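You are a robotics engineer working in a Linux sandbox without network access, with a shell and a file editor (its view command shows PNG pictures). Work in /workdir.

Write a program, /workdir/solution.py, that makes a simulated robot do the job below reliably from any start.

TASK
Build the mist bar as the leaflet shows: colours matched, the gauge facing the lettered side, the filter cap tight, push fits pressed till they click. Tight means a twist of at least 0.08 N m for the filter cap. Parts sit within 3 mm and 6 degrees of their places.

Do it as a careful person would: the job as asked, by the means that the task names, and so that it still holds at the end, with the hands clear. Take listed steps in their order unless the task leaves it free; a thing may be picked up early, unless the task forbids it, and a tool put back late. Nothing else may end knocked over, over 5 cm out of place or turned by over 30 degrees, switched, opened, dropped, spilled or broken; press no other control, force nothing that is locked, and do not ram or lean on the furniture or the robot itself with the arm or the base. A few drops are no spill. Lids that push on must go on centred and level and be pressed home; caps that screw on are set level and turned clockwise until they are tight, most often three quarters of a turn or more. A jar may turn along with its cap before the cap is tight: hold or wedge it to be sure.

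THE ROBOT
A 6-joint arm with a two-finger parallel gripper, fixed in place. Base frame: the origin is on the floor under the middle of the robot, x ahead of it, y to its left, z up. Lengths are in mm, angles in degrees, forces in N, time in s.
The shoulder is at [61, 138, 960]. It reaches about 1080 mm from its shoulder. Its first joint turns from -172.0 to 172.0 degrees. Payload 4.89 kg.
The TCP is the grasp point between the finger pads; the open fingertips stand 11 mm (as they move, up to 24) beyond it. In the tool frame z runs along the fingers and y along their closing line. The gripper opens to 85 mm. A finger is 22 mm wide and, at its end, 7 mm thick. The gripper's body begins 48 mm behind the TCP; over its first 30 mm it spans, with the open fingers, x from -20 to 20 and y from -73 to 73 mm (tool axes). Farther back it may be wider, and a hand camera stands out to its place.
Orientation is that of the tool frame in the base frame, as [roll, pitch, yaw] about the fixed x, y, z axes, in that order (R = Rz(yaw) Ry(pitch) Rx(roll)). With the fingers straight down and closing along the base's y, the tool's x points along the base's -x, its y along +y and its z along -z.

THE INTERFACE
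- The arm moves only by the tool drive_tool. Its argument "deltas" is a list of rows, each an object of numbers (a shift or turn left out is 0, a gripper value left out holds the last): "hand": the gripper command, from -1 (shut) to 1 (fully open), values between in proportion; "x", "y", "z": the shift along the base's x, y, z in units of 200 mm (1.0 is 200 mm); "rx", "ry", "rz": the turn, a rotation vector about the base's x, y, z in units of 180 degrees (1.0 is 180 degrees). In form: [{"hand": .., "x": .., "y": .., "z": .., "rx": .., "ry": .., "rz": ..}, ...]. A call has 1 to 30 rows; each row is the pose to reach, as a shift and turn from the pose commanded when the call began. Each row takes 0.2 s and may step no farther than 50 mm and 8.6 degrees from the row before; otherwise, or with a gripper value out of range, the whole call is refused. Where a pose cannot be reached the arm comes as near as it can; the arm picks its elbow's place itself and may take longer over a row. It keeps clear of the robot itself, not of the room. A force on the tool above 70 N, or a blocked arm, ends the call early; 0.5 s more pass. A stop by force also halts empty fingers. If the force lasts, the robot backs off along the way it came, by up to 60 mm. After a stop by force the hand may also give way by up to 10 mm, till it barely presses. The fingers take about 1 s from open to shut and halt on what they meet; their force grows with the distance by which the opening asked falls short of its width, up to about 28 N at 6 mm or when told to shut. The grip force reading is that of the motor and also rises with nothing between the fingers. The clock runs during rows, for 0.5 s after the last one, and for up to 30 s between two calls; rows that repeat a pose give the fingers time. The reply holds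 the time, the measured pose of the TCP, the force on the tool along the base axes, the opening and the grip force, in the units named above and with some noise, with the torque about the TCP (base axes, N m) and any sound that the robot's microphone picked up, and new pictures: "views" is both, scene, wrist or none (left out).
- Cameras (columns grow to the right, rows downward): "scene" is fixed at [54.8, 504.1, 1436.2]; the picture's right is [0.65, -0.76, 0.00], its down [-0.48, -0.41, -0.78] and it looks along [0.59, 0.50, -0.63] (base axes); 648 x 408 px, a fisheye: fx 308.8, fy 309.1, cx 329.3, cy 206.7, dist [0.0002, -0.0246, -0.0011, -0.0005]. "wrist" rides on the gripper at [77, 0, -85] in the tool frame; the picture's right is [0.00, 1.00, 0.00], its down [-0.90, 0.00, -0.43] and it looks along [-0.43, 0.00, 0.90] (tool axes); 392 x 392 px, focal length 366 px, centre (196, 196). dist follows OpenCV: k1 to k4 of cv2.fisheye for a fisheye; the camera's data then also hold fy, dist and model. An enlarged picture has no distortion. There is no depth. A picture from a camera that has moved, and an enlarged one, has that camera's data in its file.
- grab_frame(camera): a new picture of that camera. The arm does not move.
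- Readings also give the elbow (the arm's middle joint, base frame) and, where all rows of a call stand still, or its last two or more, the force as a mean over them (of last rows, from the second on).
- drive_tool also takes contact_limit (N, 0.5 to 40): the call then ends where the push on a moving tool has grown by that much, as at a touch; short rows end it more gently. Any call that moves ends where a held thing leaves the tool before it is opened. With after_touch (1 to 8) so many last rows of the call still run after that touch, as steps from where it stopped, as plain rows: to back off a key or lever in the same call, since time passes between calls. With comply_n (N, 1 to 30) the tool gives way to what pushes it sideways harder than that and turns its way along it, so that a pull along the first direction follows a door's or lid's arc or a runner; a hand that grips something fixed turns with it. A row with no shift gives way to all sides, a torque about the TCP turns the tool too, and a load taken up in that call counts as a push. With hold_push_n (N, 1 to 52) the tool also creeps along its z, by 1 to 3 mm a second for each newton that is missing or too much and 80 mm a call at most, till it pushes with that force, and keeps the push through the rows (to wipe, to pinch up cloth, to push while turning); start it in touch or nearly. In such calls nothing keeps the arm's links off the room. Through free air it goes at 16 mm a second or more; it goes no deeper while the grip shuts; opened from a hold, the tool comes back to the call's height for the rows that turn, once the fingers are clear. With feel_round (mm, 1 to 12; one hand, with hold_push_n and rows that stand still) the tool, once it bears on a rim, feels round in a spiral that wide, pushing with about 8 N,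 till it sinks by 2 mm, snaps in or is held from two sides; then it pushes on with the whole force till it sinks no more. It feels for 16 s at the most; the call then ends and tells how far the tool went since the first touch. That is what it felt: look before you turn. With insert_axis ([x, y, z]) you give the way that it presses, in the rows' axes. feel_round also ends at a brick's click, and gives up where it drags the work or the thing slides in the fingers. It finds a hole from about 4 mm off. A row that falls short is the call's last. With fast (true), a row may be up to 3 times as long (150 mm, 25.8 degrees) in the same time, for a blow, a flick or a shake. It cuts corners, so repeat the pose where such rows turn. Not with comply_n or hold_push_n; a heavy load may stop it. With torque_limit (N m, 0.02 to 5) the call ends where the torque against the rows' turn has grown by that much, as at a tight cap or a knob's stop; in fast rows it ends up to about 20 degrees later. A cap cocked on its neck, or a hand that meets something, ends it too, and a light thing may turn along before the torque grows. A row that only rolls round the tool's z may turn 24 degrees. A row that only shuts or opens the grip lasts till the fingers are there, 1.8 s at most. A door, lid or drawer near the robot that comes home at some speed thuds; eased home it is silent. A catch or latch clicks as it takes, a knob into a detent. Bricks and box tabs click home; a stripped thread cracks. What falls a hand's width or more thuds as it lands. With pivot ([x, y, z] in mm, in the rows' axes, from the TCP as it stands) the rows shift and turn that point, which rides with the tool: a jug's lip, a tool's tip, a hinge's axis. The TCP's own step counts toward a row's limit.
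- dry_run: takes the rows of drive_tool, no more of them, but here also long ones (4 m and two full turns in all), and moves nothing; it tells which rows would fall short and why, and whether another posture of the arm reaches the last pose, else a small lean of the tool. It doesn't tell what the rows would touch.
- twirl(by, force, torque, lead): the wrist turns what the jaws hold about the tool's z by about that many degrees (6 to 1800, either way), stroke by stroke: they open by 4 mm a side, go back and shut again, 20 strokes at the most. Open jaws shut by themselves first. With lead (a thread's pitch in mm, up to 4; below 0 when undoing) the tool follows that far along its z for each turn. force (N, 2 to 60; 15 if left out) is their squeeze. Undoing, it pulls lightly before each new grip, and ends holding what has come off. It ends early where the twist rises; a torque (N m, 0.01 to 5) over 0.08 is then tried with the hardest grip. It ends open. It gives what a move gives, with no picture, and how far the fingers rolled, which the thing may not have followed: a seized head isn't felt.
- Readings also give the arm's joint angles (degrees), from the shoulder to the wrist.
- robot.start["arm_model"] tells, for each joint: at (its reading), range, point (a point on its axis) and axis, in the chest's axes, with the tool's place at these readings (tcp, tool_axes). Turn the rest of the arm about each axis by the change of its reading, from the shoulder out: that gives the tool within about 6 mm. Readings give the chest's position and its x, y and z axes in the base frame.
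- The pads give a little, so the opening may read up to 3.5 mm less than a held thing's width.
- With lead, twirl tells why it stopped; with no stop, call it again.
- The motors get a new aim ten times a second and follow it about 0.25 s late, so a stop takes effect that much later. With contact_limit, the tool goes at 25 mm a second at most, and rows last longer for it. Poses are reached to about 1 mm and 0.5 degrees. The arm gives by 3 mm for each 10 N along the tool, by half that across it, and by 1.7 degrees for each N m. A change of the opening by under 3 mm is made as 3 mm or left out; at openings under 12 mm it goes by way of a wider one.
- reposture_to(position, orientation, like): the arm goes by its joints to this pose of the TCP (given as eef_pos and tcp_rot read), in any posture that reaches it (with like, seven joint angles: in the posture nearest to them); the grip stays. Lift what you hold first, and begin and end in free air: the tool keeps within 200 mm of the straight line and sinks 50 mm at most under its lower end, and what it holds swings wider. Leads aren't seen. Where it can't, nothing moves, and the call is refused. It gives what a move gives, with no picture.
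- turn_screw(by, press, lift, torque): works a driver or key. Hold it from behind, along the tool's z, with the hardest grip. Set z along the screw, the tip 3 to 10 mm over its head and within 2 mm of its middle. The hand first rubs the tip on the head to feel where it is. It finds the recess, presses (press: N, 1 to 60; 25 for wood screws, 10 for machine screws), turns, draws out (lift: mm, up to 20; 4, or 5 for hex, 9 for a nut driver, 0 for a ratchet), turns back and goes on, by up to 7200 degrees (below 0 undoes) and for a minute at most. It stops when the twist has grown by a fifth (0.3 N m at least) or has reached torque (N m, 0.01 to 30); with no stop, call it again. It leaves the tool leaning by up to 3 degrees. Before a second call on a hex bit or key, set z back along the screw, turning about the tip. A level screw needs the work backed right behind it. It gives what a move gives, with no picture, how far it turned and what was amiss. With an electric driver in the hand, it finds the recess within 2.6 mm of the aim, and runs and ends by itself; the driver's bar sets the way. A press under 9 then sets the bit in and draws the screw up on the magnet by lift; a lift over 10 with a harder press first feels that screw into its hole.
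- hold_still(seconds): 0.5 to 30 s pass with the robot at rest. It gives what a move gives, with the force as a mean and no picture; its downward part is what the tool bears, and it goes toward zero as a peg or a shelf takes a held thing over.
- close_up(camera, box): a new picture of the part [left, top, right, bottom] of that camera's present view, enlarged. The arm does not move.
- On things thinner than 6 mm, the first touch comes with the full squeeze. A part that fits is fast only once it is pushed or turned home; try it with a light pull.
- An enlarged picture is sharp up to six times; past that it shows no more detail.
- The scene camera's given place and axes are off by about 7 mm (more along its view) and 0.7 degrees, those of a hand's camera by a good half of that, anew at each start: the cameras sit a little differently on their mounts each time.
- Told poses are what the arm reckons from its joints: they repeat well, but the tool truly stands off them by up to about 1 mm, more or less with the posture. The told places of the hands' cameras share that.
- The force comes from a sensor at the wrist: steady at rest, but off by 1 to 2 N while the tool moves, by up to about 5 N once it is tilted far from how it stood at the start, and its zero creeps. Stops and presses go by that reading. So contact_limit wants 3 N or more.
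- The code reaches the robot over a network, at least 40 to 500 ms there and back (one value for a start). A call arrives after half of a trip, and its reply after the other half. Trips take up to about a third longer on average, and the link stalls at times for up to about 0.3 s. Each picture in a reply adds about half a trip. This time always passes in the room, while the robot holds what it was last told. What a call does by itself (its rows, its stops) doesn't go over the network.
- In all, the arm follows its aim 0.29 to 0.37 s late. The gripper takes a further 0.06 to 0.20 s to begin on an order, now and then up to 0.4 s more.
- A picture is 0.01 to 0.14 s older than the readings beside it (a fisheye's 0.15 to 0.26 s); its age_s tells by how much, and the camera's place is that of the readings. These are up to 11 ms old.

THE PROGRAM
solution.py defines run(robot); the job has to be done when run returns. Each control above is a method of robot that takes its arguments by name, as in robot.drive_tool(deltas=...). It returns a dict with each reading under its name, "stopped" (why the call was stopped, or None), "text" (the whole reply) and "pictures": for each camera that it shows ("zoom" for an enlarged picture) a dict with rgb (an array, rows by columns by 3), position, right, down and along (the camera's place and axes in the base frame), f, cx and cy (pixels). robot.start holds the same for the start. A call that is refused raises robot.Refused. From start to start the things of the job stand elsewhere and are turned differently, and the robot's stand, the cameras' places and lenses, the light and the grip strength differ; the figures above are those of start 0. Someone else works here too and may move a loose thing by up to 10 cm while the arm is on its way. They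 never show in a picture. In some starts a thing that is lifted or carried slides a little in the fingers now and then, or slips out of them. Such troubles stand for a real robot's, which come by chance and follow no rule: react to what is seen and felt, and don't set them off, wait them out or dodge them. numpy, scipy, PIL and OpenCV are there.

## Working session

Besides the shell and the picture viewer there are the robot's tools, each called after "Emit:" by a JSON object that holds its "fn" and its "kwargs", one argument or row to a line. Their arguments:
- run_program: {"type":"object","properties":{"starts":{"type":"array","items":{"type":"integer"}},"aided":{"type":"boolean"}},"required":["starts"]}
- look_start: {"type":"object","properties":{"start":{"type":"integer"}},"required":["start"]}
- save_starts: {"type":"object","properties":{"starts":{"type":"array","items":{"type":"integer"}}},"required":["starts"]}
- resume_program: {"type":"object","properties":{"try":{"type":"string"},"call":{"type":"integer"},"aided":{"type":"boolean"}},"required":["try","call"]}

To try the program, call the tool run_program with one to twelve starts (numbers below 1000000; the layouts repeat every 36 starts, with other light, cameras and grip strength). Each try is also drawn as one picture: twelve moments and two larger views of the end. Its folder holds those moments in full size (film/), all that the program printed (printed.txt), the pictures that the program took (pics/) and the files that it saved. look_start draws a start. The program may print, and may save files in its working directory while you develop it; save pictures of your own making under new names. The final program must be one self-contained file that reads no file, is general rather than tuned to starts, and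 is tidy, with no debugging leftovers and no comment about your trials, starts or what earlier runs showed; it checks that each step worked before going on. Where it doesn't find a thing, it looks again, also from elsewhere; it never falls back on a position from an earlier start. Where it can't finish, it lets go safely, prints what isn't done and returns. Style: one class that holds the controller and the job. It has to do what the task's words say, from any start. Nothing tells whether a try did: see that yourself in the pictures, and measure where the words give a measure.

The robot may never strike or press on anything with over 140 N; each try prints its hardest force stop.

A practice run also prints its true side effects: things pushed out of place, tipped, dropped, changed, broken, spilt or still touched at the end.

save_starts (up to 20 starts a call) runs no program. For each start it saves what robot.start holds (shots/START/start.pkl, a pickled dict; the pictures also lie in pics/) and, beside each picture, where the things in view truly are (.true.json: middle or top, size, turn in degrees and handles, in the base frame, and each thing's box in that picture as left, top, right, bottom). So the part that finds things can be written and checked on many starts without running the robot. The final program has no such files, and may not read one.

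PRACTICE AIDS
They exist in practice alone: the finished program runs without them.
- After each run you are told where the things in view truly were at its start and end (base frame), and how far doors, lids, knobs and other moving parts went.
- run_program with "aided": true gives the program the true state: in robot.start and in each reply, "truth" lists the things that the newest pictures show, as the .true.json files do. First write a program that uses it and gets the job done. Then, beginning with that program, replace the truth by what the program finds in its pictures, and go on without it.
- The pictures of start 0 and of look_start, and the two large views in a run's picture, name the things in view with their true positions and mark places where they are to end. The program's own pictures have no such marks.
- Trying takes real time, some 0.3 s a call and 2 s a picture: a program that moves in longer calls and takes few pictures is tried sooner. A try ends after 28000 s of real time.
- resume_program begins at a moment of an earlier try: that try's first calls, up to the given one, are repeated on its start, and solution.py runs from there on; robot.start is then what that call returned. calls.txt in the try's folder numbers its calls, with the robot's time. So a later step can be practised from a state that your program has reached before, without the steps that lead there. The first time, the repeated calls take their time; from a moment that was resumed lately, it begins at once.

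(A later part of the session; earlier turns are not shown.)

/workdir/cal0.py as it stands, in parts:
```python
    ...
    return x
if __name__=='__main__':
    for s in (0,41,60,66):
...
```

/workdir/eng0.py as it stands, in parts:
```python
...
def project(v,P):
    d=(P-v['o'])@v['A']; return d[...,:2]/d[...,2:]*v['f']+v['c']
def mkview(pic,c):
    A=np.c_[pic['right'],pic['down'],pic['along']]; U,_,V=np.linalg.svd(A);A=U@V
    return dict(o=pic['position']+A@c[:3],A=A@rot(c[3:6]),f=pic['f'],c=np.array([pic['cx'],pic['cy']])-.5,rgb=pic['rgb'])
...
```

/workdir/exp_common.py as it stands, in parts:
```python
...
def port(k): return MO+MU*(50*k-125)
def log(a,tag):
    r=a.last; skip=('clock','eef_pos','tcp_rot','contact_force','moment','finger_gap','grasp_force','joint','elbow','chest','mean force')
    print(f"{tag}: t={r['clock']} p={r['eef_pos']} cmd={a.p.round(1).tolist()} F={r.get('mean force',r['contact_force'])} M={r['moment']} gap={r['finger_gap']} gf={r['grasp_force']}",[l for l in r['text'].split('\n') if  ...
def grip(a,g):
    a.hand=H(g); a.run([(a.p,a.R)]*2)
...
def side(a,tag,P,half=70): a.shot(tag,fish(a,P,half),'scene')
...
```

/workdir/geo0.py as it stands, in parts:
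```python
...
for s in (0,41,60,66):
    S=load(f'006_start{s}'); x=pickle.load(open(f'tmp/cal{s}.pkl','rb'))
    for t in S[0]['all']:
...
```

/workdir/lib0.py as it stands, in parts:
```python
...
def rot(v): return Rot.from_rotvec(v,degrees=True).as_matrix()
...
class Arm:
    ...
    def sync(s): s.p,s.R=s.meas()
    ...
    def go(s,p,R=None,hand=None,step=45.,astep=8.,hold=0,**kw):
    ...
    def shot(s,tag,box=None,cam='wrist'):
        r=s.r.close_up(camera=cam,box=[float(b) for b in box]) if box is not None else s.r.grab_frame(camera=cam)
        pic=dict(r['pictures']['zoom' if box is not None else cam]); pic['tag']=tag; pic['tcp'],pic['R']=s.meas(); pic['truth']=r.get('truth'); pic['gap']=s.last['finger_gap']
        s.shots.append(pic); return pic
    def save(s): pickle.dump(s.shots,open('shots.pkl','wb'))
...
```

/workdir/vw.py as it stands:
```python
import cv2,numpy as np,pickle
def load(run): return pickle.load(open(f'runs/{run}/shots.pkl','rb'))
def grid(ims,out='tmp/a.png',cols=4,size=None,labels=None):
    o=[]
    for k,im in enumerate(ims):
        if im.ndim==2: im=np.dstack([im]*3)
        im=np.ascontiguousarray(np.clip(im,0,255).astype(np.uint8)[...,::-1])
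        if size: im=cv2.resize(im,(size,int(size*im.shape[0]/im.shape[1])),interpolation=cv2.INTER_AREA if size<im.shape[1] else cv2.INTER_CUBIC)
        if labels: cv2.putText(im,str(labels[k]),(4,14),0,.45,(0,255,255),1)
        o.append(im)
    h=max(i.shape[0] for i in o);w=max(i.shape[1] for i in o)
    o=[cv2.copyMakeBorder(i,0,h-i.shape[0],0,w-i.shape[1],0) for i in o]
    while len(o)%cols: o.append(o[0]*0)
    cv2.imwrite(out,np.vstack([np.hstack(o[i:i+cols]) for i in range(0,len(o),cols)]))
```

Emit:
{"fn": "run_program", "kwargs": {
  "starts": [0],
  "aided": true
}}

```text
start 0: the program ran to its end; ended at 394 s after 210 calls; force stops 0; side effects: none; picture: runs/008_start0/film.png
truly, at the start (base frame, mm): mist bar manifold middle [592.0, 446.0, 760.0], turned -43.0 degrees; filter cartridge middle [194.0, 571.0, 728.0], turned -41.0 degrees; riser pipe middle [790.0, 276.0, 739.0], turned -54.0 degrees; mist nozzle middle [593.0, 320.0, 741.0], turned -97.0 degrees; riser pipe middle [779.0, 235.0, 763.0], turned -43.0 degrees; mist nozzle middle [916.0, 184.0, 729.0], turned -88.0 degrees; riser pipe middle [822.0, 194.0, 769.0], turned -43.0 degrees; mist nozzle middle [656.0, 141.0, 730.0], turned 119.0 degrees; filter cap middle [261.0, 532.0, 742.0], turned 116.0 degrees; valve wheel middle [456.0, 342.0, 738.0], turned 133.0 degrees; pressure gauge middle [302.0, 601.0, 741.0], turned 122.0 degrees
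truly, at the end (base frame, mm): mist bar manifold middle [593.0, 447.0, 760.0], turned -43.0 degrees; riser pipe middle [790.0, 276.0, 739.0], turned -54.0 degrees; mist nozzle middle [575.0, 460.0, 783.0], turned -141.0 degrees; riser pipe middle [781.0, 233.0, 764.0], turned -35.0 degrees; mist nozzle middle [916.0, 184.0, 729.0], turned -88.0 degrees; riser pipe middle [823.0, 194.0, 769.0], turned -43.0 degrees; mist nozzle middle [656.0, 141.0, 730.0], turned 119.0 degrees; filter cap middle [506.0, 529.0, 786.0], turned 121.0 degrees; valve wheel middle [542.0, 494.0, 789.0], turned -73.0 degrees; pressure gauge middle [688.0, 357.0, 788.0], turned -43.0 degrees; mist bar board middle [603.0, 450.0, 732.0], turned -43.0 degrees
, 830.9] cmd=[577.9, 459.3, 832.0] F=[-0.3, 0.27, 0.42] M=[-0.1, -0.06, 0.04] gap=0.0 gf=22.6 []
 step: t=332.7 p=[578.1, 459.2, 829.0] cmd=[577.9, 459.3, 830.0] F=[-0.23, 0.24, 0.25] M=[-0.08, -0.04, 0.02] gap=0.0 gf=22.1 []
 step: t=334.1 p=[577.9, 459.4, 826.9] cmd=[577.9, 459.3, 828.0] F=[-0.56, 0.49, 0.0] M=[-0.09, -0.09, 0.02] gap=0.0 gf=22.1 []
 step: t=335.6 p=[577.7, 459.4, 825.0] cmd=[577.9, 459.3, 826.0] F=[-0.42, 0.12, 0.11] M=[-0.03, -0.04, 0.02] gap=0.0 gf=22.7 []
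 step: t=336.9 p=[577.9, 459.3, 822.8] cmd=[577.9, 459.3, 824.0] F=[-0.46, 0.27, 0.08] M=[-0.02, -0.04, 0.04] gap=0.0 gf=22.5 []
 step: t=338.2 p=[578.0, 459.3, 821.1] cmd=[577.9, 459.3, 822.0] F=[-0.76, 0.15, 0.3] M=[-0.03, -0.12, 0.03] gap=0.0 gf=23.1 []
gauge ik [51. 61. 54. 72. 77. 13.]
gauge at: t=347.8 p=[318.0, 611.1, 755.8] cmd=[317.8, 611.6, 756.5] F=[0.2, -2.6, 1.4] M=[0.34, -0.12, -0.2] gap=56.2 gf=0.0 []
gauge grip: t=350.4 p=[318.1, 611.3, 756.2] cmd=[317.8, 611.6, 756.5] F=[-0.21, -2.87, 3.36] M=[0.33, -0.09, -0.21] gap=40.2 gf=27.4 []
tilt -45.000000000000014 [ 0. -0.  1.]
gauge ik [ 10.  43. 113. 194.  65. -28.]
gauge in: t=360.9 p=[677.2, 345.6, 819.2] cmd=[677.2, 345.6, 819.2] F=[-1.3, 2.2, -1.2] M=[-0.2, -0.21, -0.26] gap=40.2 gf=27.7 ["stopped in row 1: the force on the tool changed by as much as was asked; the commanded pose now lies on the row's line, as far along as the tool got"]
   bottom z rel target [-0.  -0.4 11.7]
regrasp: t=375.9 p=[687.7, 357.2, 813.2] cmd=[687.8, 357.3, 813.5] F=[-1.05, -0.43, 0.25] M=[-0.06, -0.04, 0.03] gap=17.9 gf=27.4 []
turned: t=382.0 p=[687.7, 357.2, 813.1] cmd=[687.8, 357.3, 813.5] F=[-2.33, -2.28, 0.09] M=[-0.16, 0.04, 0.02] gap=17.9 gf=28.1 []
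 step: t=383.4 p=[687.5, 357.1, 812.9] cmd=[687.8, 357.3, 811.5] F=[-1.33, -0.74, 1.78] M=[-0.14, -0.06, 0.02] gap=17.9 gf=27.3 []
 step: t=384.8 p=[687.5, 357.0, 812.8] cmd=[687.8, 357.3, 809.5] F=[-1.66, -0.23, 6.31] M=[-0.08, -0.01, 0.02] gap=17.9 gf=27.7 []
 step: t=386.1 p=[687.6, 357.1, 812.8] cmd=[687.8, 357.3, 807.5] F=[-2.65, -0.65, 10.37] M=[-0.1, 0.03, 0.02] gap=17.9 gf=28.1 []
 step: t=387.5 p=[687.7, 357.1, 812.7] cmd=[687.8, 357.3, 805.5] F=[-3.65, -0.98, 14.4] M=[-0.13, 0.13, 0.03] gap=17.9 gf=27.8 []
 step: t=388.8 p=[687.6, 357.2, 812.9] cmd=[687.8, 357.3, 803.5] F=[-3.65, -2.6, 18.27] M=[-0.17, 0.04, 0.02] gap=17.9 gf=27.8 []
 step: t=390.2 p=[687.7, 356.9, 811.8] cmd=[687.8, 357.3, 801.5] F=[-5.38, -3.03, 21.05] M=[-0.08, 0.18, 0.01] gap=17.9 gf=27.4 ['heard: snap']
```

```bash
cd /workdir; sed -e 's/the force on the tool changed by as much.*got/CONTACT/' -e 's/ M=\[[^]]*\]//' -e 's/ cmd=\[[^]]*\]//' -e 's/ gf=[0-9.]*//' runs/008_start0/printed.txt | cut -c1-400 | awk '!/^ step/ || /heard/ || NR%3==0'; python3 - <<'E'
from vw import *
S=[p for p in load('008_start0') if not p['tag'].endswith(' at') and not p['tag'].endswith('hand')]; grid([p['rgb'] for p in S],cols=7,size=228,labels=[p['tag'] for p in S])
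E
```

```text
cart ik [  70.   49.  130.  222.  104. -165.]
cart at: t=12.8 p=[180.4, 553.9, 746.0] F=[-1.1, 2.4, 0.4] gap=32.4 []
cart grip: t=14.8 p=[180.3, 553.8, 745.9] F=[-1.2, 2.61, 0.51] gap=15.6 []
tilt -45.0 [-0. -0.  1.]
cart ik [ 35.  40. 119. 204.  82.  -8.]
cart in: t=27.5 p=[493.0, 514.2, 807.6] F=[-1.4, 3.1, -0.2] gap=15.6 []
   bottom z rel target [ 0.  0. -7.]
cart touch: t=38.1 p=[504.7, 527.4, 817.9] F=[-0.1, 0.0, 0.4] gap=0.0 ["stopped in row 1: CONTACT"]
   top 23.800000000000068
 step: t=42.2 p=[505.1, 527.7, 817.9] F=[-2.51, -1.73, 13.37] gap=0.0 []
 step: t=46.3 p=[505.0, 527.6, 817.8] F=[-3.58, -2.47, 25.71] gap=0.0 []
cap ik [ 57.  36. 128. 189.  92.   5.]
cap at: t=58.7 p=[258.6, 528.3, 751.0] F=[-0.7, 2.1, -0.4] gap=53.0 []
cap grip: t=60.5 p=[258.5, 528.3, 751.3] F=[-0.83, 1.85, 0.05] gap=35.9 []
tilt 2.6379707430845905e-15 [ 0. -0.  1.]
cap ik [ 39.  40.  89. 129.  90.  -8.]
cap in: t=70.4 p=[504.5, 526.9, 803.3] F=[0.0, 0.6, 1.4] gap=35.5 ["stopped in row 1: CONTACT"]
   bottom z rel target [-0.  -0.4  5.9]
twirl: t=100.4 p=[505.9, 528.6, 800.8] F=[-0.18, 0.24, 0.07] gap=53.0 ['fingers rolled: 360.0', 'strokes: 4']
twirl: t=130.0 p=[505.6, 528.1, 799.3] F=[0.13, 0.13, 0.02] gap=52.3 ['fingers rolled: 360.0', 'strokes: 4']
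twirl: t=160.5 p=[505.8, 528.3, 798.0] F=[-0.7, -0.2, 0.1] gap=53.0 ['fingers rolled: 360.0', 'strokes: 4']
cap touch: t=170.1 p=[505.0, 527.7, 825.8] F=[-0.7, 0.4, 1.4] gap=0.0 ["stopped in row 1: CONTACT"]
   top 31.700000000000045
 step: t=171.5 p=[505.0, 527.7, 825.8] F=[-1.26, -0.3, 5.26] gap=0.0 []
 step: t=175.5 p=[505.1, 527.8, 825.7] F=[-3.81, -2.43, 18.02] gap=0.0 []
 step: t=179.6 p=[505.2, 527.9, 825.6] F=[-4.09, -2.3, 29.89] gap=0.0 []
wheel ik [ 16.  50. 143. 235.  71. 160.]
wheel at: t=194.4 p=[445.4, 332.1, 747.8] F=[-1.6, 2.6, 0.0] gap=53.8 []
wheel grip: t=196.4 p=[445.3, 332.0, 748.0] F=[-1.74, 2.68, 1.67] gap=36.7 []
tilt -45.00000000000003 [ 0. -0.  1.]
wheel ik [ 30.  42. 118. 204.  78. -12.]
wheel in: t=209.1 p=[534.6, 485.2, 813.6] F=[-1.3, 3.0, 0.9] gap=36.7 ["stopped in row 1: CONTACT"]
   bottom z rel target [ 0.1 -1.  11.5]
wheel touch: t=219.6 p=[540.6, 493.9, 836.7] F=[0.0, 0.3, 0.3] gap=0.0 ["stopped in row 1: CONTACT"]
   top 42.600000000000136
 step: t=222.3 p=[541.7, 494.7, 835.8] F=[0.19, 2.1, 5.87] gap=0.0 []
 step: t=226.4 p=[542.9, 497.1, 833.9] F=[1.33, 6.14, 12.93] gap=0.0 []
 step: t=230.5 p=[541.2, 494.8, 824.7] F=[2.41, 9.1, 16.35] gap=0.0 ['heard: snap']
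riser ik [  3.  53. 102. 194.  67. 155.]
riser at: t=243.1 p=[776.2, 265.6, 791.6] F=[-2.2, 2.9, 4.5] gap=31.2 ["stopped in row 1: CONTACT"]
riser grip: t=244.9 p=[776.0, 265.3, 790.2] F=[-1.91, 2.9, 1.85] gap=0.0 []
tilt -44.88394763269215 [ 0. -0.  1.]
riser ik [ 23.  41. 125. 207.  73. -18.]
riser in: t=257.6 p=[541.5, 421.5, 795.0] F=[-1.4, 2.8, 0.2] gap=0.0 []
   bottom z rel target [ 0.  0. -3.]
 step: t=260.3 p=[541.2, 421.5, 790.8] F=[-1.65, 2.86, 0.16] gap=0.0 []
 step: t=264.5 p=[541.4, 421.5, 784.5] F=[-1.65, 2.68, -0.13] gap=0.0 []
 step: t=268.6 p=[541.6, 421.2, 779.6] F=[-1.98, 2.42, -0.67] gap=0.0 []
riser touch: t=279.6 p=[578.0, 459.1, 819.1] F=[-0.5, -0.2, 0.2] gap=0.0 []
   top 25.90000000000009
 step: t=280.9 p=[577.9, 459.2, 817.3] F=[-0.06, 0.15, 0.12] gap=0.0 []
 step: t=285.0 p=[577.7, 459.1, 811.3] F=[-0.24, 0.17, 0.21] gap=0.0 []
 step: t=289.1 p=[578.0, 459.1, 805.4] F=[-0.61, 0.33, 0.02] gap=0.0 []
noz ik [  28.   47.  120.  207.  113. -155.]
noz at: t=302.4 p=[588.1, 320.2, 756.5] F=[-2.2, 3.4, 0.7] gap=34.7 []
noz grip: t=304.9 p=[587.8, 320.0, 757.0] F=[-2.57, 2.8, 1.73] gap=18.7 []
tilt -45.0 [ 0. -0.  1.]
noz ik [ 24.  40. 119. 202.  74. -17.]
noz in: t=316.6 p=[567.1, 447.3, 811.4] F=[-1.4, 2.4, -0.8] gap=18.7 []
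   bottom z rel target [ 0. -0. -3.]
noz touch: t=327.3 p=[577.9, 459.1, 837.0] F=[-0.4, 0.4, -0.1] gap=0.0 []
   top 43.90000000000009
 step: t=330.0 p=[577.8, 459.2, 833.1] F=[-0.64, 0.19, 0.28] gap=0.0 []
 step: t=334.1 p=[577.9, 459.4, 826.9] F=[-0.56, 0.49, 0.0] gap=0.0 []
 step: t=338.2 p=[578.0, 459.3, 821.1] F=[-0.76, 0.15, 0.3] gap=0.0 []
gauge ik [51. 61. 54. 72. 77. 13.]
gauge at: t=347.8 p=[318.0, 611.1, 755.8] F=[0.2, -2.6, 1.4] gap=56.2 []
gauge grip: t=350.4 p=[318.1, 611.3, 756.2] F=[-0.21, -2.87, 3.36] gap=40.2 []
tilt -45.000000000000014 [ 0. -0.  1.]
gauge ik [ 10.  43. 113. 194.  65. -28.]
gauge in: t=360.9 p=[677.2, 345.6, 819.2] F=[-1.3, 2.2, -1.2] gap=40.2 ["stopped in row 1: CONTACT"]
   bottom z rel target [-0.  -0.4 11.7]
regrasp: t=375.9 p=[687.7, 357.2, 813.2] F=[-1.05, -0.43, 0.25] gap=17.9 []
turned: t=382.0 p=[687.7, 357.2, 813.1] F=[-2.33, -2.28, 0.09] gap=17.9 []
 step: t=386.1 p=[687.6, 357.1, 812.8] F=[-2.65, -0.65, 10.37] gap=17.9 []
 step: t=390.2 p=[687.7, 356.9, 811.8] F=[-5.38, -3.03, 21.05] gap=17.9 ['heard: snap']
```

View /workdir/tmp/a.png

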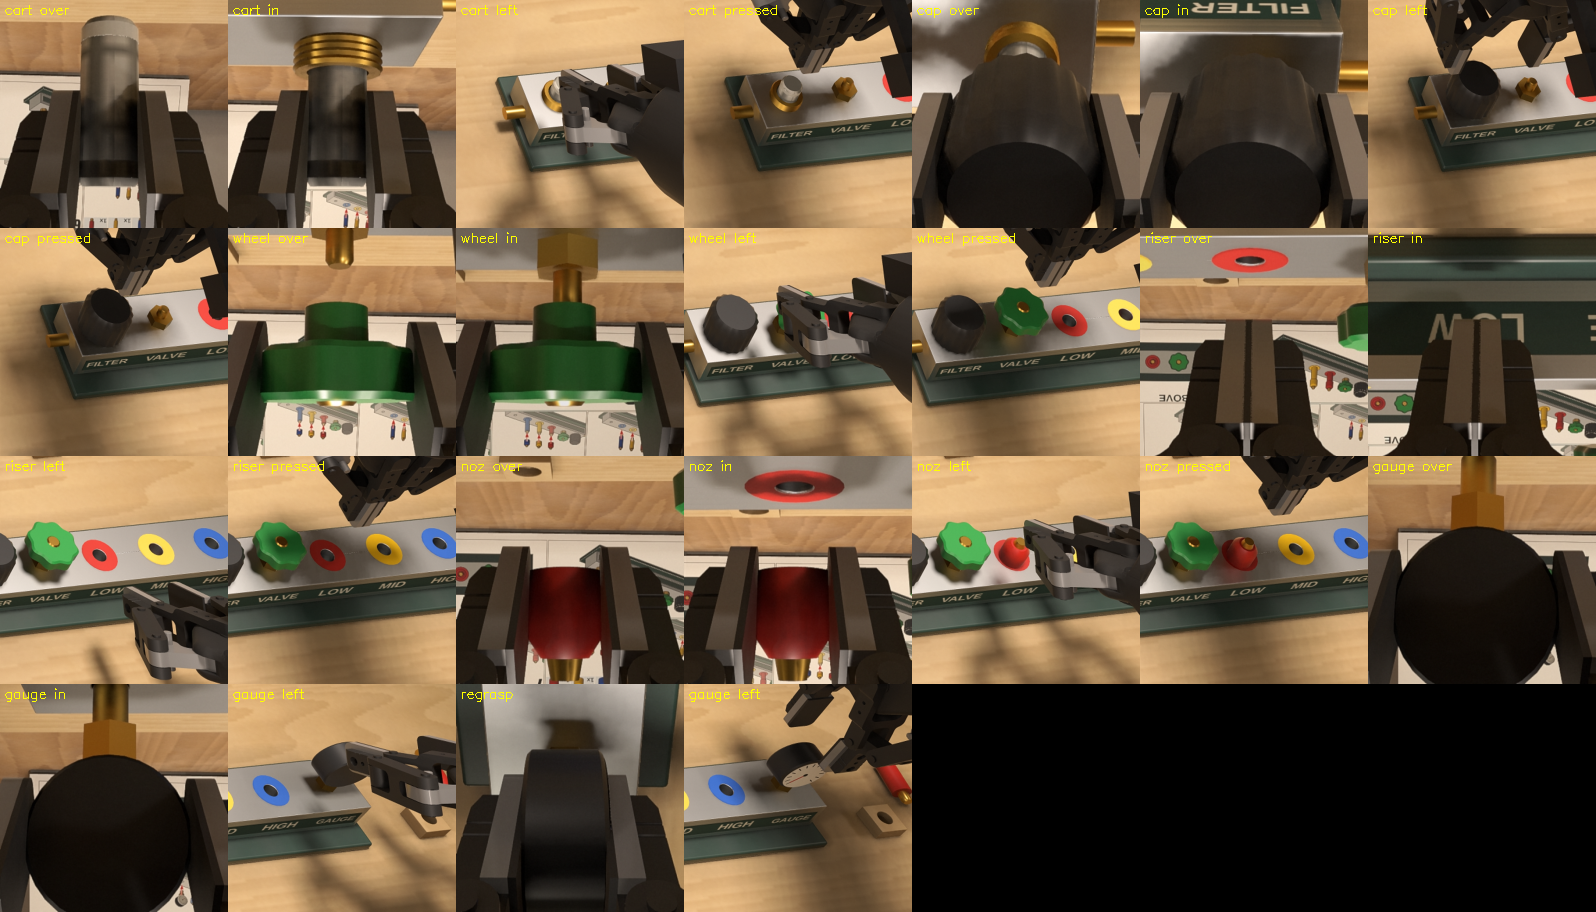

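```bash
cd /workdir
grep -n twirl runs/008_start0/calls.txt
cat lib0.py exp_common.py > solution.py; cat >> solution.py <<'E'
def tr(a):
    T=a.shot('t')['truth']; print('    ',[(t['name'][-5:],t['centre'],t['yaw'],t['tilt']) for t in T if 'cap' in t['name'] or 'manif' in t['name']])
def run(robot):
    a=Arm(robot); a.hand=-1; log(a,'start'); tr(a)
    R0=a.R
    a.run([(a.p,a.R)]*6,hold_push_n=6); a.sync(); log(a,'push'); tr(a)
    for s in range(9):
        poses=[(a.p,rot([0,0,-10*i])@a.R) for i in range(1,13)]
        a.run(poses,hold_push_n=5,torque_limit=.25); a.sync(); log(a,'turn'); print('   q7',a.last['joint angles'][6]); tr(a)
        if a.last['stopped']:
            for i in range(4):
                a.go(a.p,rot([0,0,-1])@a.R,hold=3); log(a,' more')
            tr(a); break
        if a.last['joint angles'][6]>40:
            grip(a,55); a.go(a.p,rot([0,0,120])@a.R); a.go(a.p,rot([0,0,120])@a.R); grip(a,0); log(a,'regrip')
    grip(a,55); a.go(a.p+[0,0,40]); tr(a); side(a,'end',port(0),40)
    a.save()
E
```

```text
49:49 100.4 s twirl
50:50 130.0 s twirl
51:51 160.5 s twirl
```

Emit:
{"fn": "resume_program", "kwargs": {
  "try": "runs/008_start0",
  "call": 48,
  "aided": true
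}}

```text
start 0: the program crashed; ended at 155 s after 43 calls; force stops 0; side effects: none; picture: runs/009_start0/film.png
truly, at the start (base frame, mm): mist bar manifold middle [592.0, 446.0, 760.0], turned -43.0 degrees; filter cartridge middle [194.0, 571.0, 728.0], turned -41.0 degrees; riser pipe middle [790.0, 276.0, 739.0], turned -54.0 degrees; mist nozzle middle [593.0, 320.0, 741.0], turned -97.0 degrees; riser pipe middle [779.0, 235.0, 763.0], turned -43.0 degrees; mist nozzle middle [916.0, 184.0, 729.0], turned -88.0 degrees; riser pipe middle [822.0, 194.0, 769.0], turned -43.0 degrees; mist nozzle middle [656.0, 141.0, 730.0], turned 119.0 degrees; filter cap middle [261.0, 532.0, 742.0], turned 116.0 degrees; valve wheel middle [456.0, 342.0, 738.0], turned 133.0 degrees; pressure gauge middle [302.0, 601.0, 741.0], turned 122.0 degrees
truly, at the end (base frame, mm): mist bar manifold middle [592.0, 446.0, 760.0], turned -43.0 degrees; riser pipe middle [790.0, 276.0, 739.0], turned -54.0 degrees; mist nozzle middle [593.0, 320.0, 741.0], turned -97.0 degrees; riser pipe middle [779.0, 235.0, 763.0], turned -43.0 degrees; mist nozzle middle [656.0, 141.0, 730.0], turned 119.0 degrees; filter cap middle [504.0, 527.0, 788.0], turned -28.0 degrees; valve wheel middle [456.0, 342.0, 738.0], turned 133.0 degrees; pressure gauge middle [302.0, 601.0, 741.0], turned 122.0 degrees; mist bar board middle [603.0, 450.0, 732.0], turned -43.0 degrees
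[-0.06, -0.07, 0.01] gap=35.1 gf=28.0 []
turn: t=128.4 p=[504.0, 526.9, 794.8] cmd=[504.0, 526.9, 794.8] F=[-3.4, -3.7, 6.0] M=[-0.06, 0.07, 0.02] gap=35.1 gf=27.5 []
   q7 -8.1
     [('ifold', [592.0, 446.0, 760.0], -43.0, 0), ('r cap', [504.0, 527.0, 788.0], 122.0, 0)]
turn: t=131.8 p=[504.2, 527.4, 794.5] cmd=[504.2, 527.4, 794.5] F=[-1.0, -0.4, 4.9] M=[-0.04, -0.05, 0.03] gap=35.1 gf=27.9 []
   q7 111.9
     [('ifold', [592.0, 446.0, 760.0], -43.0, 0), ('r cap', [504.0, 527.0, 788.0], 2.0, 0)]
regrip: t=143.7 p=[504.3, 526.9, 793.0] cmd=[504.2, 527.4, 794.5] F=[-0.19, 0.04, 0.64] M=[-0.01, 0.01, 0.01] gap=34.7 gf=28.0 []
turn: t=145.2 p=[504.3, 526.9, 792.9] cmd=[504.3, 526.9, 792.9] F=[0.1, 1.1, 0.2] M=[-0.06, -0.08, -0.02] gap=34.7 gf=28.0 ['stopped in row 5: the torque grew by the amount asked; the commanded pose is now the measured one']
   q7 -102.5
     [('ifold', [592.0, 446.0, 760.0], -43.0, 0), ('r cap', [504.0, 527.0, 788.0], -24.0, 0)]
 more: t=147.0 p=[504.3, 526.9, 792.9] cmd=[504.3, 526.9, 792.9] F=[-0.1, 0.02, 0.18] M=[-0.02, -0.02, 0.02] gap=34.7 gf=28.0 []
 more: t=148.5 p=[504.3, 526.9, 792.9] cmd=[504.3, 526.9, 792.9] F=[0.09, 0.16, 0.31] M=[-0.07, -0.03, 0.02] gap=34.7 gf=27.6 []
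 more: t=150.1 p=[504.3, 526.9, 792.9] cmd=[504.3, 526.9, 792.9] F=[-0.44, 0.15, 0.37] M=[-0.01, -0.1, 0.02] gap=34.7 gf=27.9 []
 more: t=151.6 p=[504.3, 526.9, 792.9] cmd=[504.3, 526.9, 792.9] F=[-0.57, 0.44, 0.38] M=[-0.04, -0.1, 0.04] gap=34.7 gf=27.4 []
     [('ifold', [592.0, 446.0, 760.0], -43.0, 0), ('r cap', [504.0, 527.0, 788.0], -28.0, 0)]
     [('ifold', [592.0, 446.0, 760.0], -43.0, 0), ('r cap', [504.0, 527.0, 788.0], -28.0, 0)]
Traceback (most recent call last):
  File "solution.py", line 128, in run
    grip(a,55); a.go(a.p+[0,0,40]); tr(a); side(a,'end',port(0),40)
                                           ~~~~^^^^^^^^^^^^^^^^^^^^
  File "solution.py", line 85, in side
    def side(a,tag,P,half=70): a.shot(tag,fish(a,P,half),'scene')
                                          ~~~~^^^^^^^^^^
  File "solution.py", line 82, in fish
    c=a.r.start['pictures']['scene']; d=np.array(P)-c['position']; x,y,z=d@c['right'],d@c['down'],d@c['along']; r=np.hypot(x,y); th=np.arctan2(r,z)
      ~~~~~~~~~~~~~~~~~~~~~^^^^^^^^^
KeyError: 'scene'
```

```bash
cd /workdir; sed -e 's/the force on the tool changed by as much.*got/CONTACT/' -e 's/ cmd=\[[^]]*\]//' -e 's/ gf=[0-9.]*//' runs/009*/printed.txt | cut -c1-300 | head -60
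```

```text
start: t=70.6 p=[504.6, 527.2, 803.6] F=[0.0, 0.7, 0.8] M=[-0.1, -0.02, 0.02] gap=35.5 ['2.18 times; it has an f, cx and cy of its own']
     [('ifold', [593.0, 446.0, 760.0], -43.0, 0), ('r cap', [504.0, 527.0, 793.0], 112.0, 2)]
push: t=72.9 p=[504.7, 527.2, 803.6] F=[-1.06, -0.42, 5.69] M=[-0.09, 0.0, 0.02] gap=35.5 []
     [('ifold', [593.0, 446.0, 760.0], -43.0, 0), ('r cap', [504.0, 527.0, 793.0], 112.0, 2)]
turn: t=76.3 p=[505.0, 524.5, 803.5] F=[-0.9, -5.6, 5.3] M=[-0.33, -0.02, 0.03] gap=35.1 []
   q7 111.9
     [('ifold', [591.0, 445.0, 760.0], -43.0, 0), ('r cap', [504.0, 526.0, 793.0], 0.0, 7)]
regrip: t=88.2 p=[504.5, 526.5, 802.0] F=[0.09, -1.18, 0.32] M=[0.01, -0.07, 0.03] gap=35.1 []
turn: t=91.3 p=[503.9, 526.4, 801.2] F=[-2.9, -3.3, 5.3] M=[-0.15, 0.12, 0.04] gap=34.7 []
   q7 -8.3
     [('ifold', [591.0, 446.0, 760.0], -43.0, 0), ('r cap', [504.0, 527.0, 791.0], -119.0, 0)]
turn: t=94.8 p=[504.1, 527.4, 800.6] F=[-1.9, 0.7, 5.3] M=[-0.04, -0.01, 0.05] gap=35.1 []
   q7 111.7
     [('ifold', [591.0, 446.0, 760.0], -43.0, 0), ('r cap', [504.0, 527.0, 790.0], 121.0, 0)]
regrip: t=106.7 p=[504.9, 526.6, 798.7] F=[-0.21, -0.61, 0.62] M=[-0.04, 0.04, 0.01] gap=35.1 []
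turn: t=109.8 p=[503.8, 526.7, 798.1] F=[-3.5, -3.4, 4.8] M=[-0.07, -0.03, 0.03] gap=35.1 []
   q7 -8.4
     [('ifold', [591.0, 446.0, 760.0], -43.0, 0), ('r cap', [504.0, 527.0, 790.0], 1.0, 0)]
turn: t=113.3 p=[504.2, 527.4, 797.4] F=[-2.3, 1.5, 5.0] M=[-0.17, -0.04, 0.04] gap=35.1 []
   q7 111.8
     [('ifold', [591.0, 446.0, 760.0], -43.0, 0), ('r cap', [504.0, 527.0, 789.0], -119.0, 0)]
regrip: t=125.2 p=[504.7, 527.1, 795.5] F=[-0.19, 0.44, 0.72] M=[-0.06, -0.07, 0.01] gap=35.1 []
turn: t=128.4 p=[504.0, 526.9, 794.8] F=[-3.4, -3.7, 6.0] M=[-0.06, 0.07, 0.02] gap=35.1 []
   q7 -8.1
     [('ifold', [592.0, 446.0, 760.0], -43.0, 0), ('r cap', [504.0, 527.0, 788.0], 122.0, 0)]
turn: t=131.8 p=[504.2, 527.4, 794.5] F=[-1.0, -0.4, 4.9] M=[-0.04, -0.05, 0.03] gap=35.1 []
   q7 111.9
     [('ifold', [592.0, 446.0, 760.0], -43.0, 0), ('r cap', [504.0, 527.0, 788.0], 2.0, 0)]
regrip: t=143.7 p=[504.3, 526.9, 793.0] F=[-0.19, 0.04, 0.64] M=[-0.01, 0.01, 0.01] gap=34.7 []
turn: t=145.2 p=[504.3, 526.9, 792.9] F=[0.1, 1.1, 0.2] M=[-0.06, -0.08, -0.02] gap=34.7 ['stopped in row 5: the torque grew by the amount asked; the commanded pose is now the measured one']
   q7 -102.5
     [('ifold', [592.0, 446.0, 760.0], -43.0, 0), ('r cap', [504.0, 527.0, 788.0], -24.0, 0)]
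 more: t=147.0 p=[504.3, 526.9, 792.9] F=[-0.1, 0.02, 0.18] M=[-0.02, -0.02, 0.02] gap=34.7 []
 more: t=148.5 p=[504.3, 526.9, 792.9] F=[0.09, 0.16, 0.31] M=[-0.07, -0.03, 0.02] gap=34.7 []
 more: t=150.1 p=[504.3, 526.9, 792.9] F=[-0.44, 0.15, 0.37] M=[-0.01, -0.1, 0.02] gap=34.7 []
 more: t=151.6 p=[504.3, 526.9, 792.9] F=[-0.57, 0.44, 0.38] M=[-0.04, -0.1, 0.04] gap=34.7 []
     [('ifold', [592.0, 446.0, 760.0], -43.0, 0), ('r cap', [504.0, 527.0, 788.0], -28.0, 0)]
     [('ifold', [592.0, 446.0, 760.0], -43.0, 0), ('r cap', [504.0, 527.0, 788.0], -28.0, 0)]
Traceback (most recent call last):
  File "solution.py", line 128, in run
    grip(a,55); a.go(a.p+[0,0,40]); tr(a); side(a,'end',port(0),40)
                                           ~~~~^^^^^^^^^^^^^^^^^^^^
  File "solution.py", line 85, in side
    def side(a,tag,P,half=70): a.shot(tag,fish(a,P,half),'scene')
                                          ~~~~^^^^^^^^^^
  File "solution.py", line 82, in fish
    c=a.r.start['pictures']['scene']; d=np.array(P)-c['position']; x,y,z=d@c['right'],d@c['down'],d@c['along']; r=np.hypot(x,y); th=np.arctan2(r,z)
      ~~~~~~~~~~~~~~~~~~~~~^^^^^^^^^
KeyError: 'scene'
```

```bash
cd /workdir
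cat lib0.py exp_common.py > solution.py; cat >> solution.py <<'E'
def tr(a):
    T=a.shot('t')['truth']; print('    ',[(t['name'][-5:],t['centre'],t['yaw'],t['tilt']) for t in T if 'cap' in t['name'] or 'manif' in t['name']])
def run(robot):
    a=Arm(robot); log(a,'start'); tr(a)
    for i in range(4):
        a.last=robot.twirl(by=360,force=20,torque=.2,lead=2); a.sync(); log(a,'twirl'); tr(a)
    grip(a,0); log(a,'grip')
    for i in range(8):
        a.go(a.p,rot([0,0,-.7])@a.R,hold=3); log(a,' more')
        if abs(a.last['moment'][2])>.25: break
    tr(a)
    grip(a,55); a.go(a.p+[0,0,40]); tr(a)
    a.save()
E
```

```text
(no output)
```

Emit:
{"fn": "resume_program", "kwargs": {
  "try": "runs/008_start0",
  "call": 51,
  "aided": true
}}

```text
start 0: the program ran to its end; ended at 226 s after 16 calls; force stops 0; side effects: none; picture: runs/010_start0/film.png
truly, at the start (base frame, mm): mist bar manifold middle [592.0, 446.0, 760.0], turned -43.0 degrees; filter cartridge middle [194.0, 571.0, 728.0], turned -41.0 degrees; riser pipe middle [790.0, 276.0, 739.0], turned -54.0 degrees; mist nozzle middle [593.0, 320.0, 741.0], turned -97.0 degrees; riser pipe middle [779.0, 235.0, 763.0], turned -43.0 degrees; mist nozzle middle [916.0, 184.0, 729.0], turned -88.0 degrees; riser pipe middle [822.0, 194.0, 769.0], turned -43.0 degrees; mist nozzle middle [656.0, 141.0, 730.0], turned 119.0 degrees; filter cap middle [261.0, 532.0, 742.0], turned 116.0 degrees; valve wheel middle [456.0, 342.0, 738.0], turned 133.0 degrees; pressure gauge middle [302.0, 601.0, 741.0], turned 122.0 degrees
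truly, at the end (base frame, mm): mist bar manifold middle [592.0, 446.0, 760.0], turned -43.0 degrees; riser pipe middle [790.0, 276.0, 739.0], turned -54.0 degrees; mist nozzle middle [593.0, 320.0, 741.0], turned -97.0 degrees; riser pipe middle [779.0, 235.0, 763.0], turned -43.0 degrees; mist nozzle middle [656.0, 141.0, 730.0], turned 119.0 degrees; filter cap middle [505.0, 528.0, 786.0], turned 5.0 degrees; valve wheel middle [456.0, 342.0, 738.0], turned 133.0 degrees; pressure gauge middle [302.0, 601.0, 741.0], turned 122.0 degrees; mist bar board middle [603.0, 450.0, 732.0], turned -43.0 degrees
start: t=160.5 p=[505.9, 528.4, 798.0] cmd=[505.9, 528.4, 798.0] F=[-0.7, -0.2, 0.1] M=[0.01, -0.09, 0.01] gap=53.0 gf=0.1 ['fingers rolled: 360.0', 'strokes: 4']
     [('ifold', [592.0, 446.0, 760.0], -43.0, 0), ('r cap', [505.0, 529.0, 786.0], 121.0, 0)]
twirl: t=177.9 p=[505.1, 528.0, 797.7] cmd=[505.1, 528.0, 797.7] F=[-0.75, 0.56, -0.17] M=[-0.06, -0.11, 0.02] gap=52.6 gf=0.0 ['fingers rolled: 115.0', 'strokes: 3', 'stopped: the twist at the wrist rose to the torque asked for']
     [('ifold', [592.0, 446.0, 760.0], -43.0, 0), ('r cap', [505.0, 529.0, 786.0], 7.0, 0)]
twirl: t=191.0 p=[506.0, 528.1, 798.2] cmd=[506.0, 528.1, 798.2] F=[-0.83, 0.59, -0.31] M=[-0.11, -0.11, 0.01] gap=53.4 gf=0.0 ['fingers rolled: 1.0', 'strokes: 2', 'stopped: the twist at the wrist rose to the torque asked for']
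     [('ifold', [592.0, 446.0, 760.0], -43.0, 0), ('r cap', [505.0, 529.0, 786.0], 6.0, 0)]
twirl: t=204.5 p=[505.7, 528.3, 798.6] cmd=[505.7, 528.3, 798.6] F=[-0.15, 0.51, 0.11] M=[-0.07, -0.02, 0.01] gap=53.0 gf=0.1 ['fingers rolled: 1.0', 'strokes: 2', 'stopped: the twist at the wrist rose to the torque asked for']
     [('ifold', [592.0, 446.0, 760.0], -43.0, 0), ('r cap', [505.0, 529.0, 786.0], 6.0, 0)]
twirl: t=217.9 p=[504.9, 528.9, 798.8] cmd=[504.9, 528.9, 798.8] F=[-0.88, 0.3, -0.11] M=[-0.04, -0.1, 0.0] gap=52.6 gf=0.2 ['fingers rolled: 1.0', 'strokes: 2', 'stopped: the twist at the wrist rose to the torque asked for']
     [('ifold', [592.0, 446.0, 760.0], -43.0, 0), ('r cap', [505.0, 528.0, 786.0], 6.0, 0)]
grip: t=219.9 p=[504.9, 528.9, 798.9] cmd=[504.9, 528.9, 798.8] F=[-0.79, 0.14, -0.08] M=[-0.06, -0.08, 0.0] gap=35.5 gf=28.1 []
 more: t=221.5 p=[504.9, 528.9, 798.8] cmd=[504.9, 528.9, 798.8] F=[-0.65, 0.1, -0.2] M=[-0.02, -0.1, 0.15] gap=35.5 gf=27.5 []
 more: t=223.0 p=[505.0, 528.9, 798.8] cmd=[504.9, 528.9, 798.8] F=[-0.71, -0.34, 0.1] M=[0.0, -0.09, 0.28] gap=35.5 gf=27.8 []
     [('ifold', [592.0, 446.0, 760.0], -43.0, 0), ('r cap', [505.0, 528.0, 786.0], 5.0, 0)]
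     [('ifold', [592.0, 446.0, 760.0], -43.0, 0), ('r cap', [505.0, 528.0, 786.0], 5.0, 0)]
```

```bash
cd /workdir; sed -e 's/the force on the tool changed by as much.*got/CONTACT/' -e 's/ cmd=\[[^]]*\]//' -e 's/ gf=[0-9.]*//' runs/010*/printed.txt | cut -c1-400 | head -12
```

```text
start: t=160.5 p=[505.9, 528.4, 798.0] F=[-0.7, -0.2, 0.1] M=[0.01, -0.09, 0.01] gap=53.0 ['fingers rolled: 360.0', 'strokes: 4']
     [('ifold', [592.0, 446.0, 760.0], -43.0, 0), ('r cap', [505.0, 529.0, 786.0], 121.0, 0)]
twirl: t=177.9 p=[505.1, 528.0, 797.7] F=[-0.75, 0.56, -0.17] M=[-0.06, -0.11, 0.02] gap=52.6 ['fingers rolled: 115.0', 'strokes: 3', 'stopped: the twist at the wrist rose to the torque asked for']
     [('ifold', [592.0, 446.0, 760.0], -43.0, 0), ('r cap', [505.0, 529.0, 786.0], 7.0, 0)]
twirl: t=191.0 p=[506.0, 528.1, 798.2] F=[-0.83, 0.59, -0.31] M=[-0.11, -0.11, 0.01] gap=53.4 ['fingers rolled: 1.0', 'strokes: 2', 'stopped: the twist at the wrist rose to the torque asked for']
     [('ifold', [592.0, 446.0, 760.0], -43.0, 0), ('r cap', [505.0, 529.0, 786.0], 6.0, 0)]
twirl: t=204.5 p=[505.7, 528.3, 798.6] F=[-0.15, 0.51, 0.11] M=[-0.07, -0.02, 0.01] gap=53.0 ['fingers rolled: 1.0', 'strokes: 2', 'stopped: the twist at the wrist rose to the torque asked for']
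     [('ifold', [592.0, 446.0, 760.0], -43.0, 0), ('r cap', [505.0, 529.0, 786.0], 6.0, 0)]
twirl: t=217.9 p=[504.9, 528.9, 798.8] F=[-0.88, 0.3, -0.11] M=[-0.04, -0.1, 0.0] gap=52.6 ['fingers rolled: 1.0', 'strokes: 2', 'stopped: the twist at the wrist rose to the torque asked for']
     [('ifold', [592.0, 446.0, 760.0], -43.0, 0), ('r cap', [505.0, 528.0, 786.0], 6.0, 0)]
grip: t=219.9 p=[504.9, 528.9, 798.9] F=[-0.79, 0.14, -0.08] M=[-0.06, -0.08, 0.0] gap=35.5 []
 more: t=221.5 p=[504.9, 528.9, 798.8] F=[-0.65, 0.1, -0.2] M=[-0.02, -0.1, 0.15] gap=35.5 []
```

```bash
cd /workdir
cat > ortho0.py <<'E'
from eng0 import *
from vw import *
def ortho(views,org,yaw,z,W,Hh,res=1.):
    xs,ys=np.meshgrid(np.arange(-W,W,res),np.arange(Hh,-Hh,-res)); P=np.dstack([xs,ys,0*xs])@rot([0,0,yaw]).T+[org[0],org[1],z]
    out=[]
    for v in views:
        uv=project(v,P).astype(np.float32); im=cv2.remap(v['rgb'],uv[...,0],uv[...,1],cv2.INTER_LINEAR)
        ok=(uv>0).all(-1)&(uv<391).all(-1)&~((uv[...,1]>240)&(np.abs(uv[...,0]-196)>110)); w=ok*(1e-3+np.exp(-((uv-196)**2).sum(-1)/100**2))**3; out.append((im,w))
    return sum(i*w[...,None] for i,w in out)/(sum(w for i,w in out)[...,None]+1e-12)
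if __name__=='__main__':
    ims=[]
    for s in (0,41,60,66):
        S=load(f'006_start{s}'); x=pickle.load(open(f'tmp/cal{s}.pkl','rb'))
        b=[t for p in S for t in p['truth'] if 'board' in t['name']]
        if not b: continue
        b=b[0]; print(b)
        V=[mkview(p,x[6:12]) for p in S if p['tag']=='over']
        im=ortho(V,b['centre'],b['yaw'],732,700,350).astype(np.uint8).copy()
        for gx in range(-600,601,100): cv2.line(im,(gx+700,0),(gx+700,12),(0,255,255),1); cv2.putText(im,str(gx),(gx+690,25),0,.4,(0,255,255))
        for gy in range(-300,301,100): cv2.line(im,(0,350-gy),(12,350-gy),(0,255,255),1); cv2.putText(im,str(gy),(14,354-gy),0,.4,(0,255,255))
        ims.append(im)
    grid(ims[:2],cols=1)
E
python3 ortho0.py; python3 - <<'E'
import json,numpy as np
for s in range(36):
    a=json.load(open(f'shots/{s}/pics/000_scene.true.json'))['things']
    b=[t for t in a if 'board' in t['name']]
    if b:
        b=b[0];y=np.radians(b['yaw']);R=np.array([[np.cos(y),np.sin(y)],[-np.sin(y),np.cos(y)]])
        print(s,b['centre'],b['yaw'],b['size'],[ (R@(np.array(t['centre'])-b['centre'])[:2]).round() for t in a if 'riser' in t['name'] and t['tilt']==0])
E
```

```text
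{'name': 'mist bar board', 'centre': [603.0, 450.0, 732.0], 'size': [780.0, 320.0, 24.0], 'yaw': -43.0, 'tilt': 0, 'foot_top_z': [720.0, 744.0]}
{'name': 'mist bar board', 'centre': [640.0, 465.0, 732.0], 'size': [780.0, 320.0, 24.0], 'yaw': -45.0, 'tilt': 0, 'foot_top_z': [720.0, 744.0]}
{'name': 'mist bar board', 'centre': [674.0, 497.0, 732.0], 'size': [780.0, 320.0, 24.0], 'yaw': -45.0, 'tilt': 0, 'foot_top_z': [720.0, 744.0]}
{'name': 'mist bar board', 'centre': [603.0, 568.0, 732.0], 'size': [780.0, 320.0, 24.0], 'yaw': -45.0, 'tilt': 0, 'foot_top_z': [720.0, 744.0]}
2 [532.0, 497.0, 732.0] -45.0 [780.0, 320.0, 24.0] [array([275., -35.]), array([336., -35.])]
8 [573.0, 468.0, 732.0] -47.0 [780.0, 320.0, 24.0] [array([275., -35.]), array([335., -35.])]
14 [589.0, 521.0, 732.0] -45.0 [780.0, 320.0, 24.0] [array([276., -35.]), array([335., -35.])]
15 [551.0, 519.0, 732.0] -46.0 [780.0, 320.0, 24.0] [array([274., -34.]), array([334., -34.])]
22 [639.0, 462.0, 732.0] -45.0 [780.0, 320.0, 24.0] [array([274., -35.]), array([335., -35.])]
23 [675.0, 416.0, 732.0] -44.0 [780.0, 320.0, 24.0] [array([275., -33.]), array([335., -33.])]
24 [674.0, 497.0, 732.0] -45.0 [780.0, 320.0, 24.0] [array([275., -35.]), array([334., -35.])]
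```

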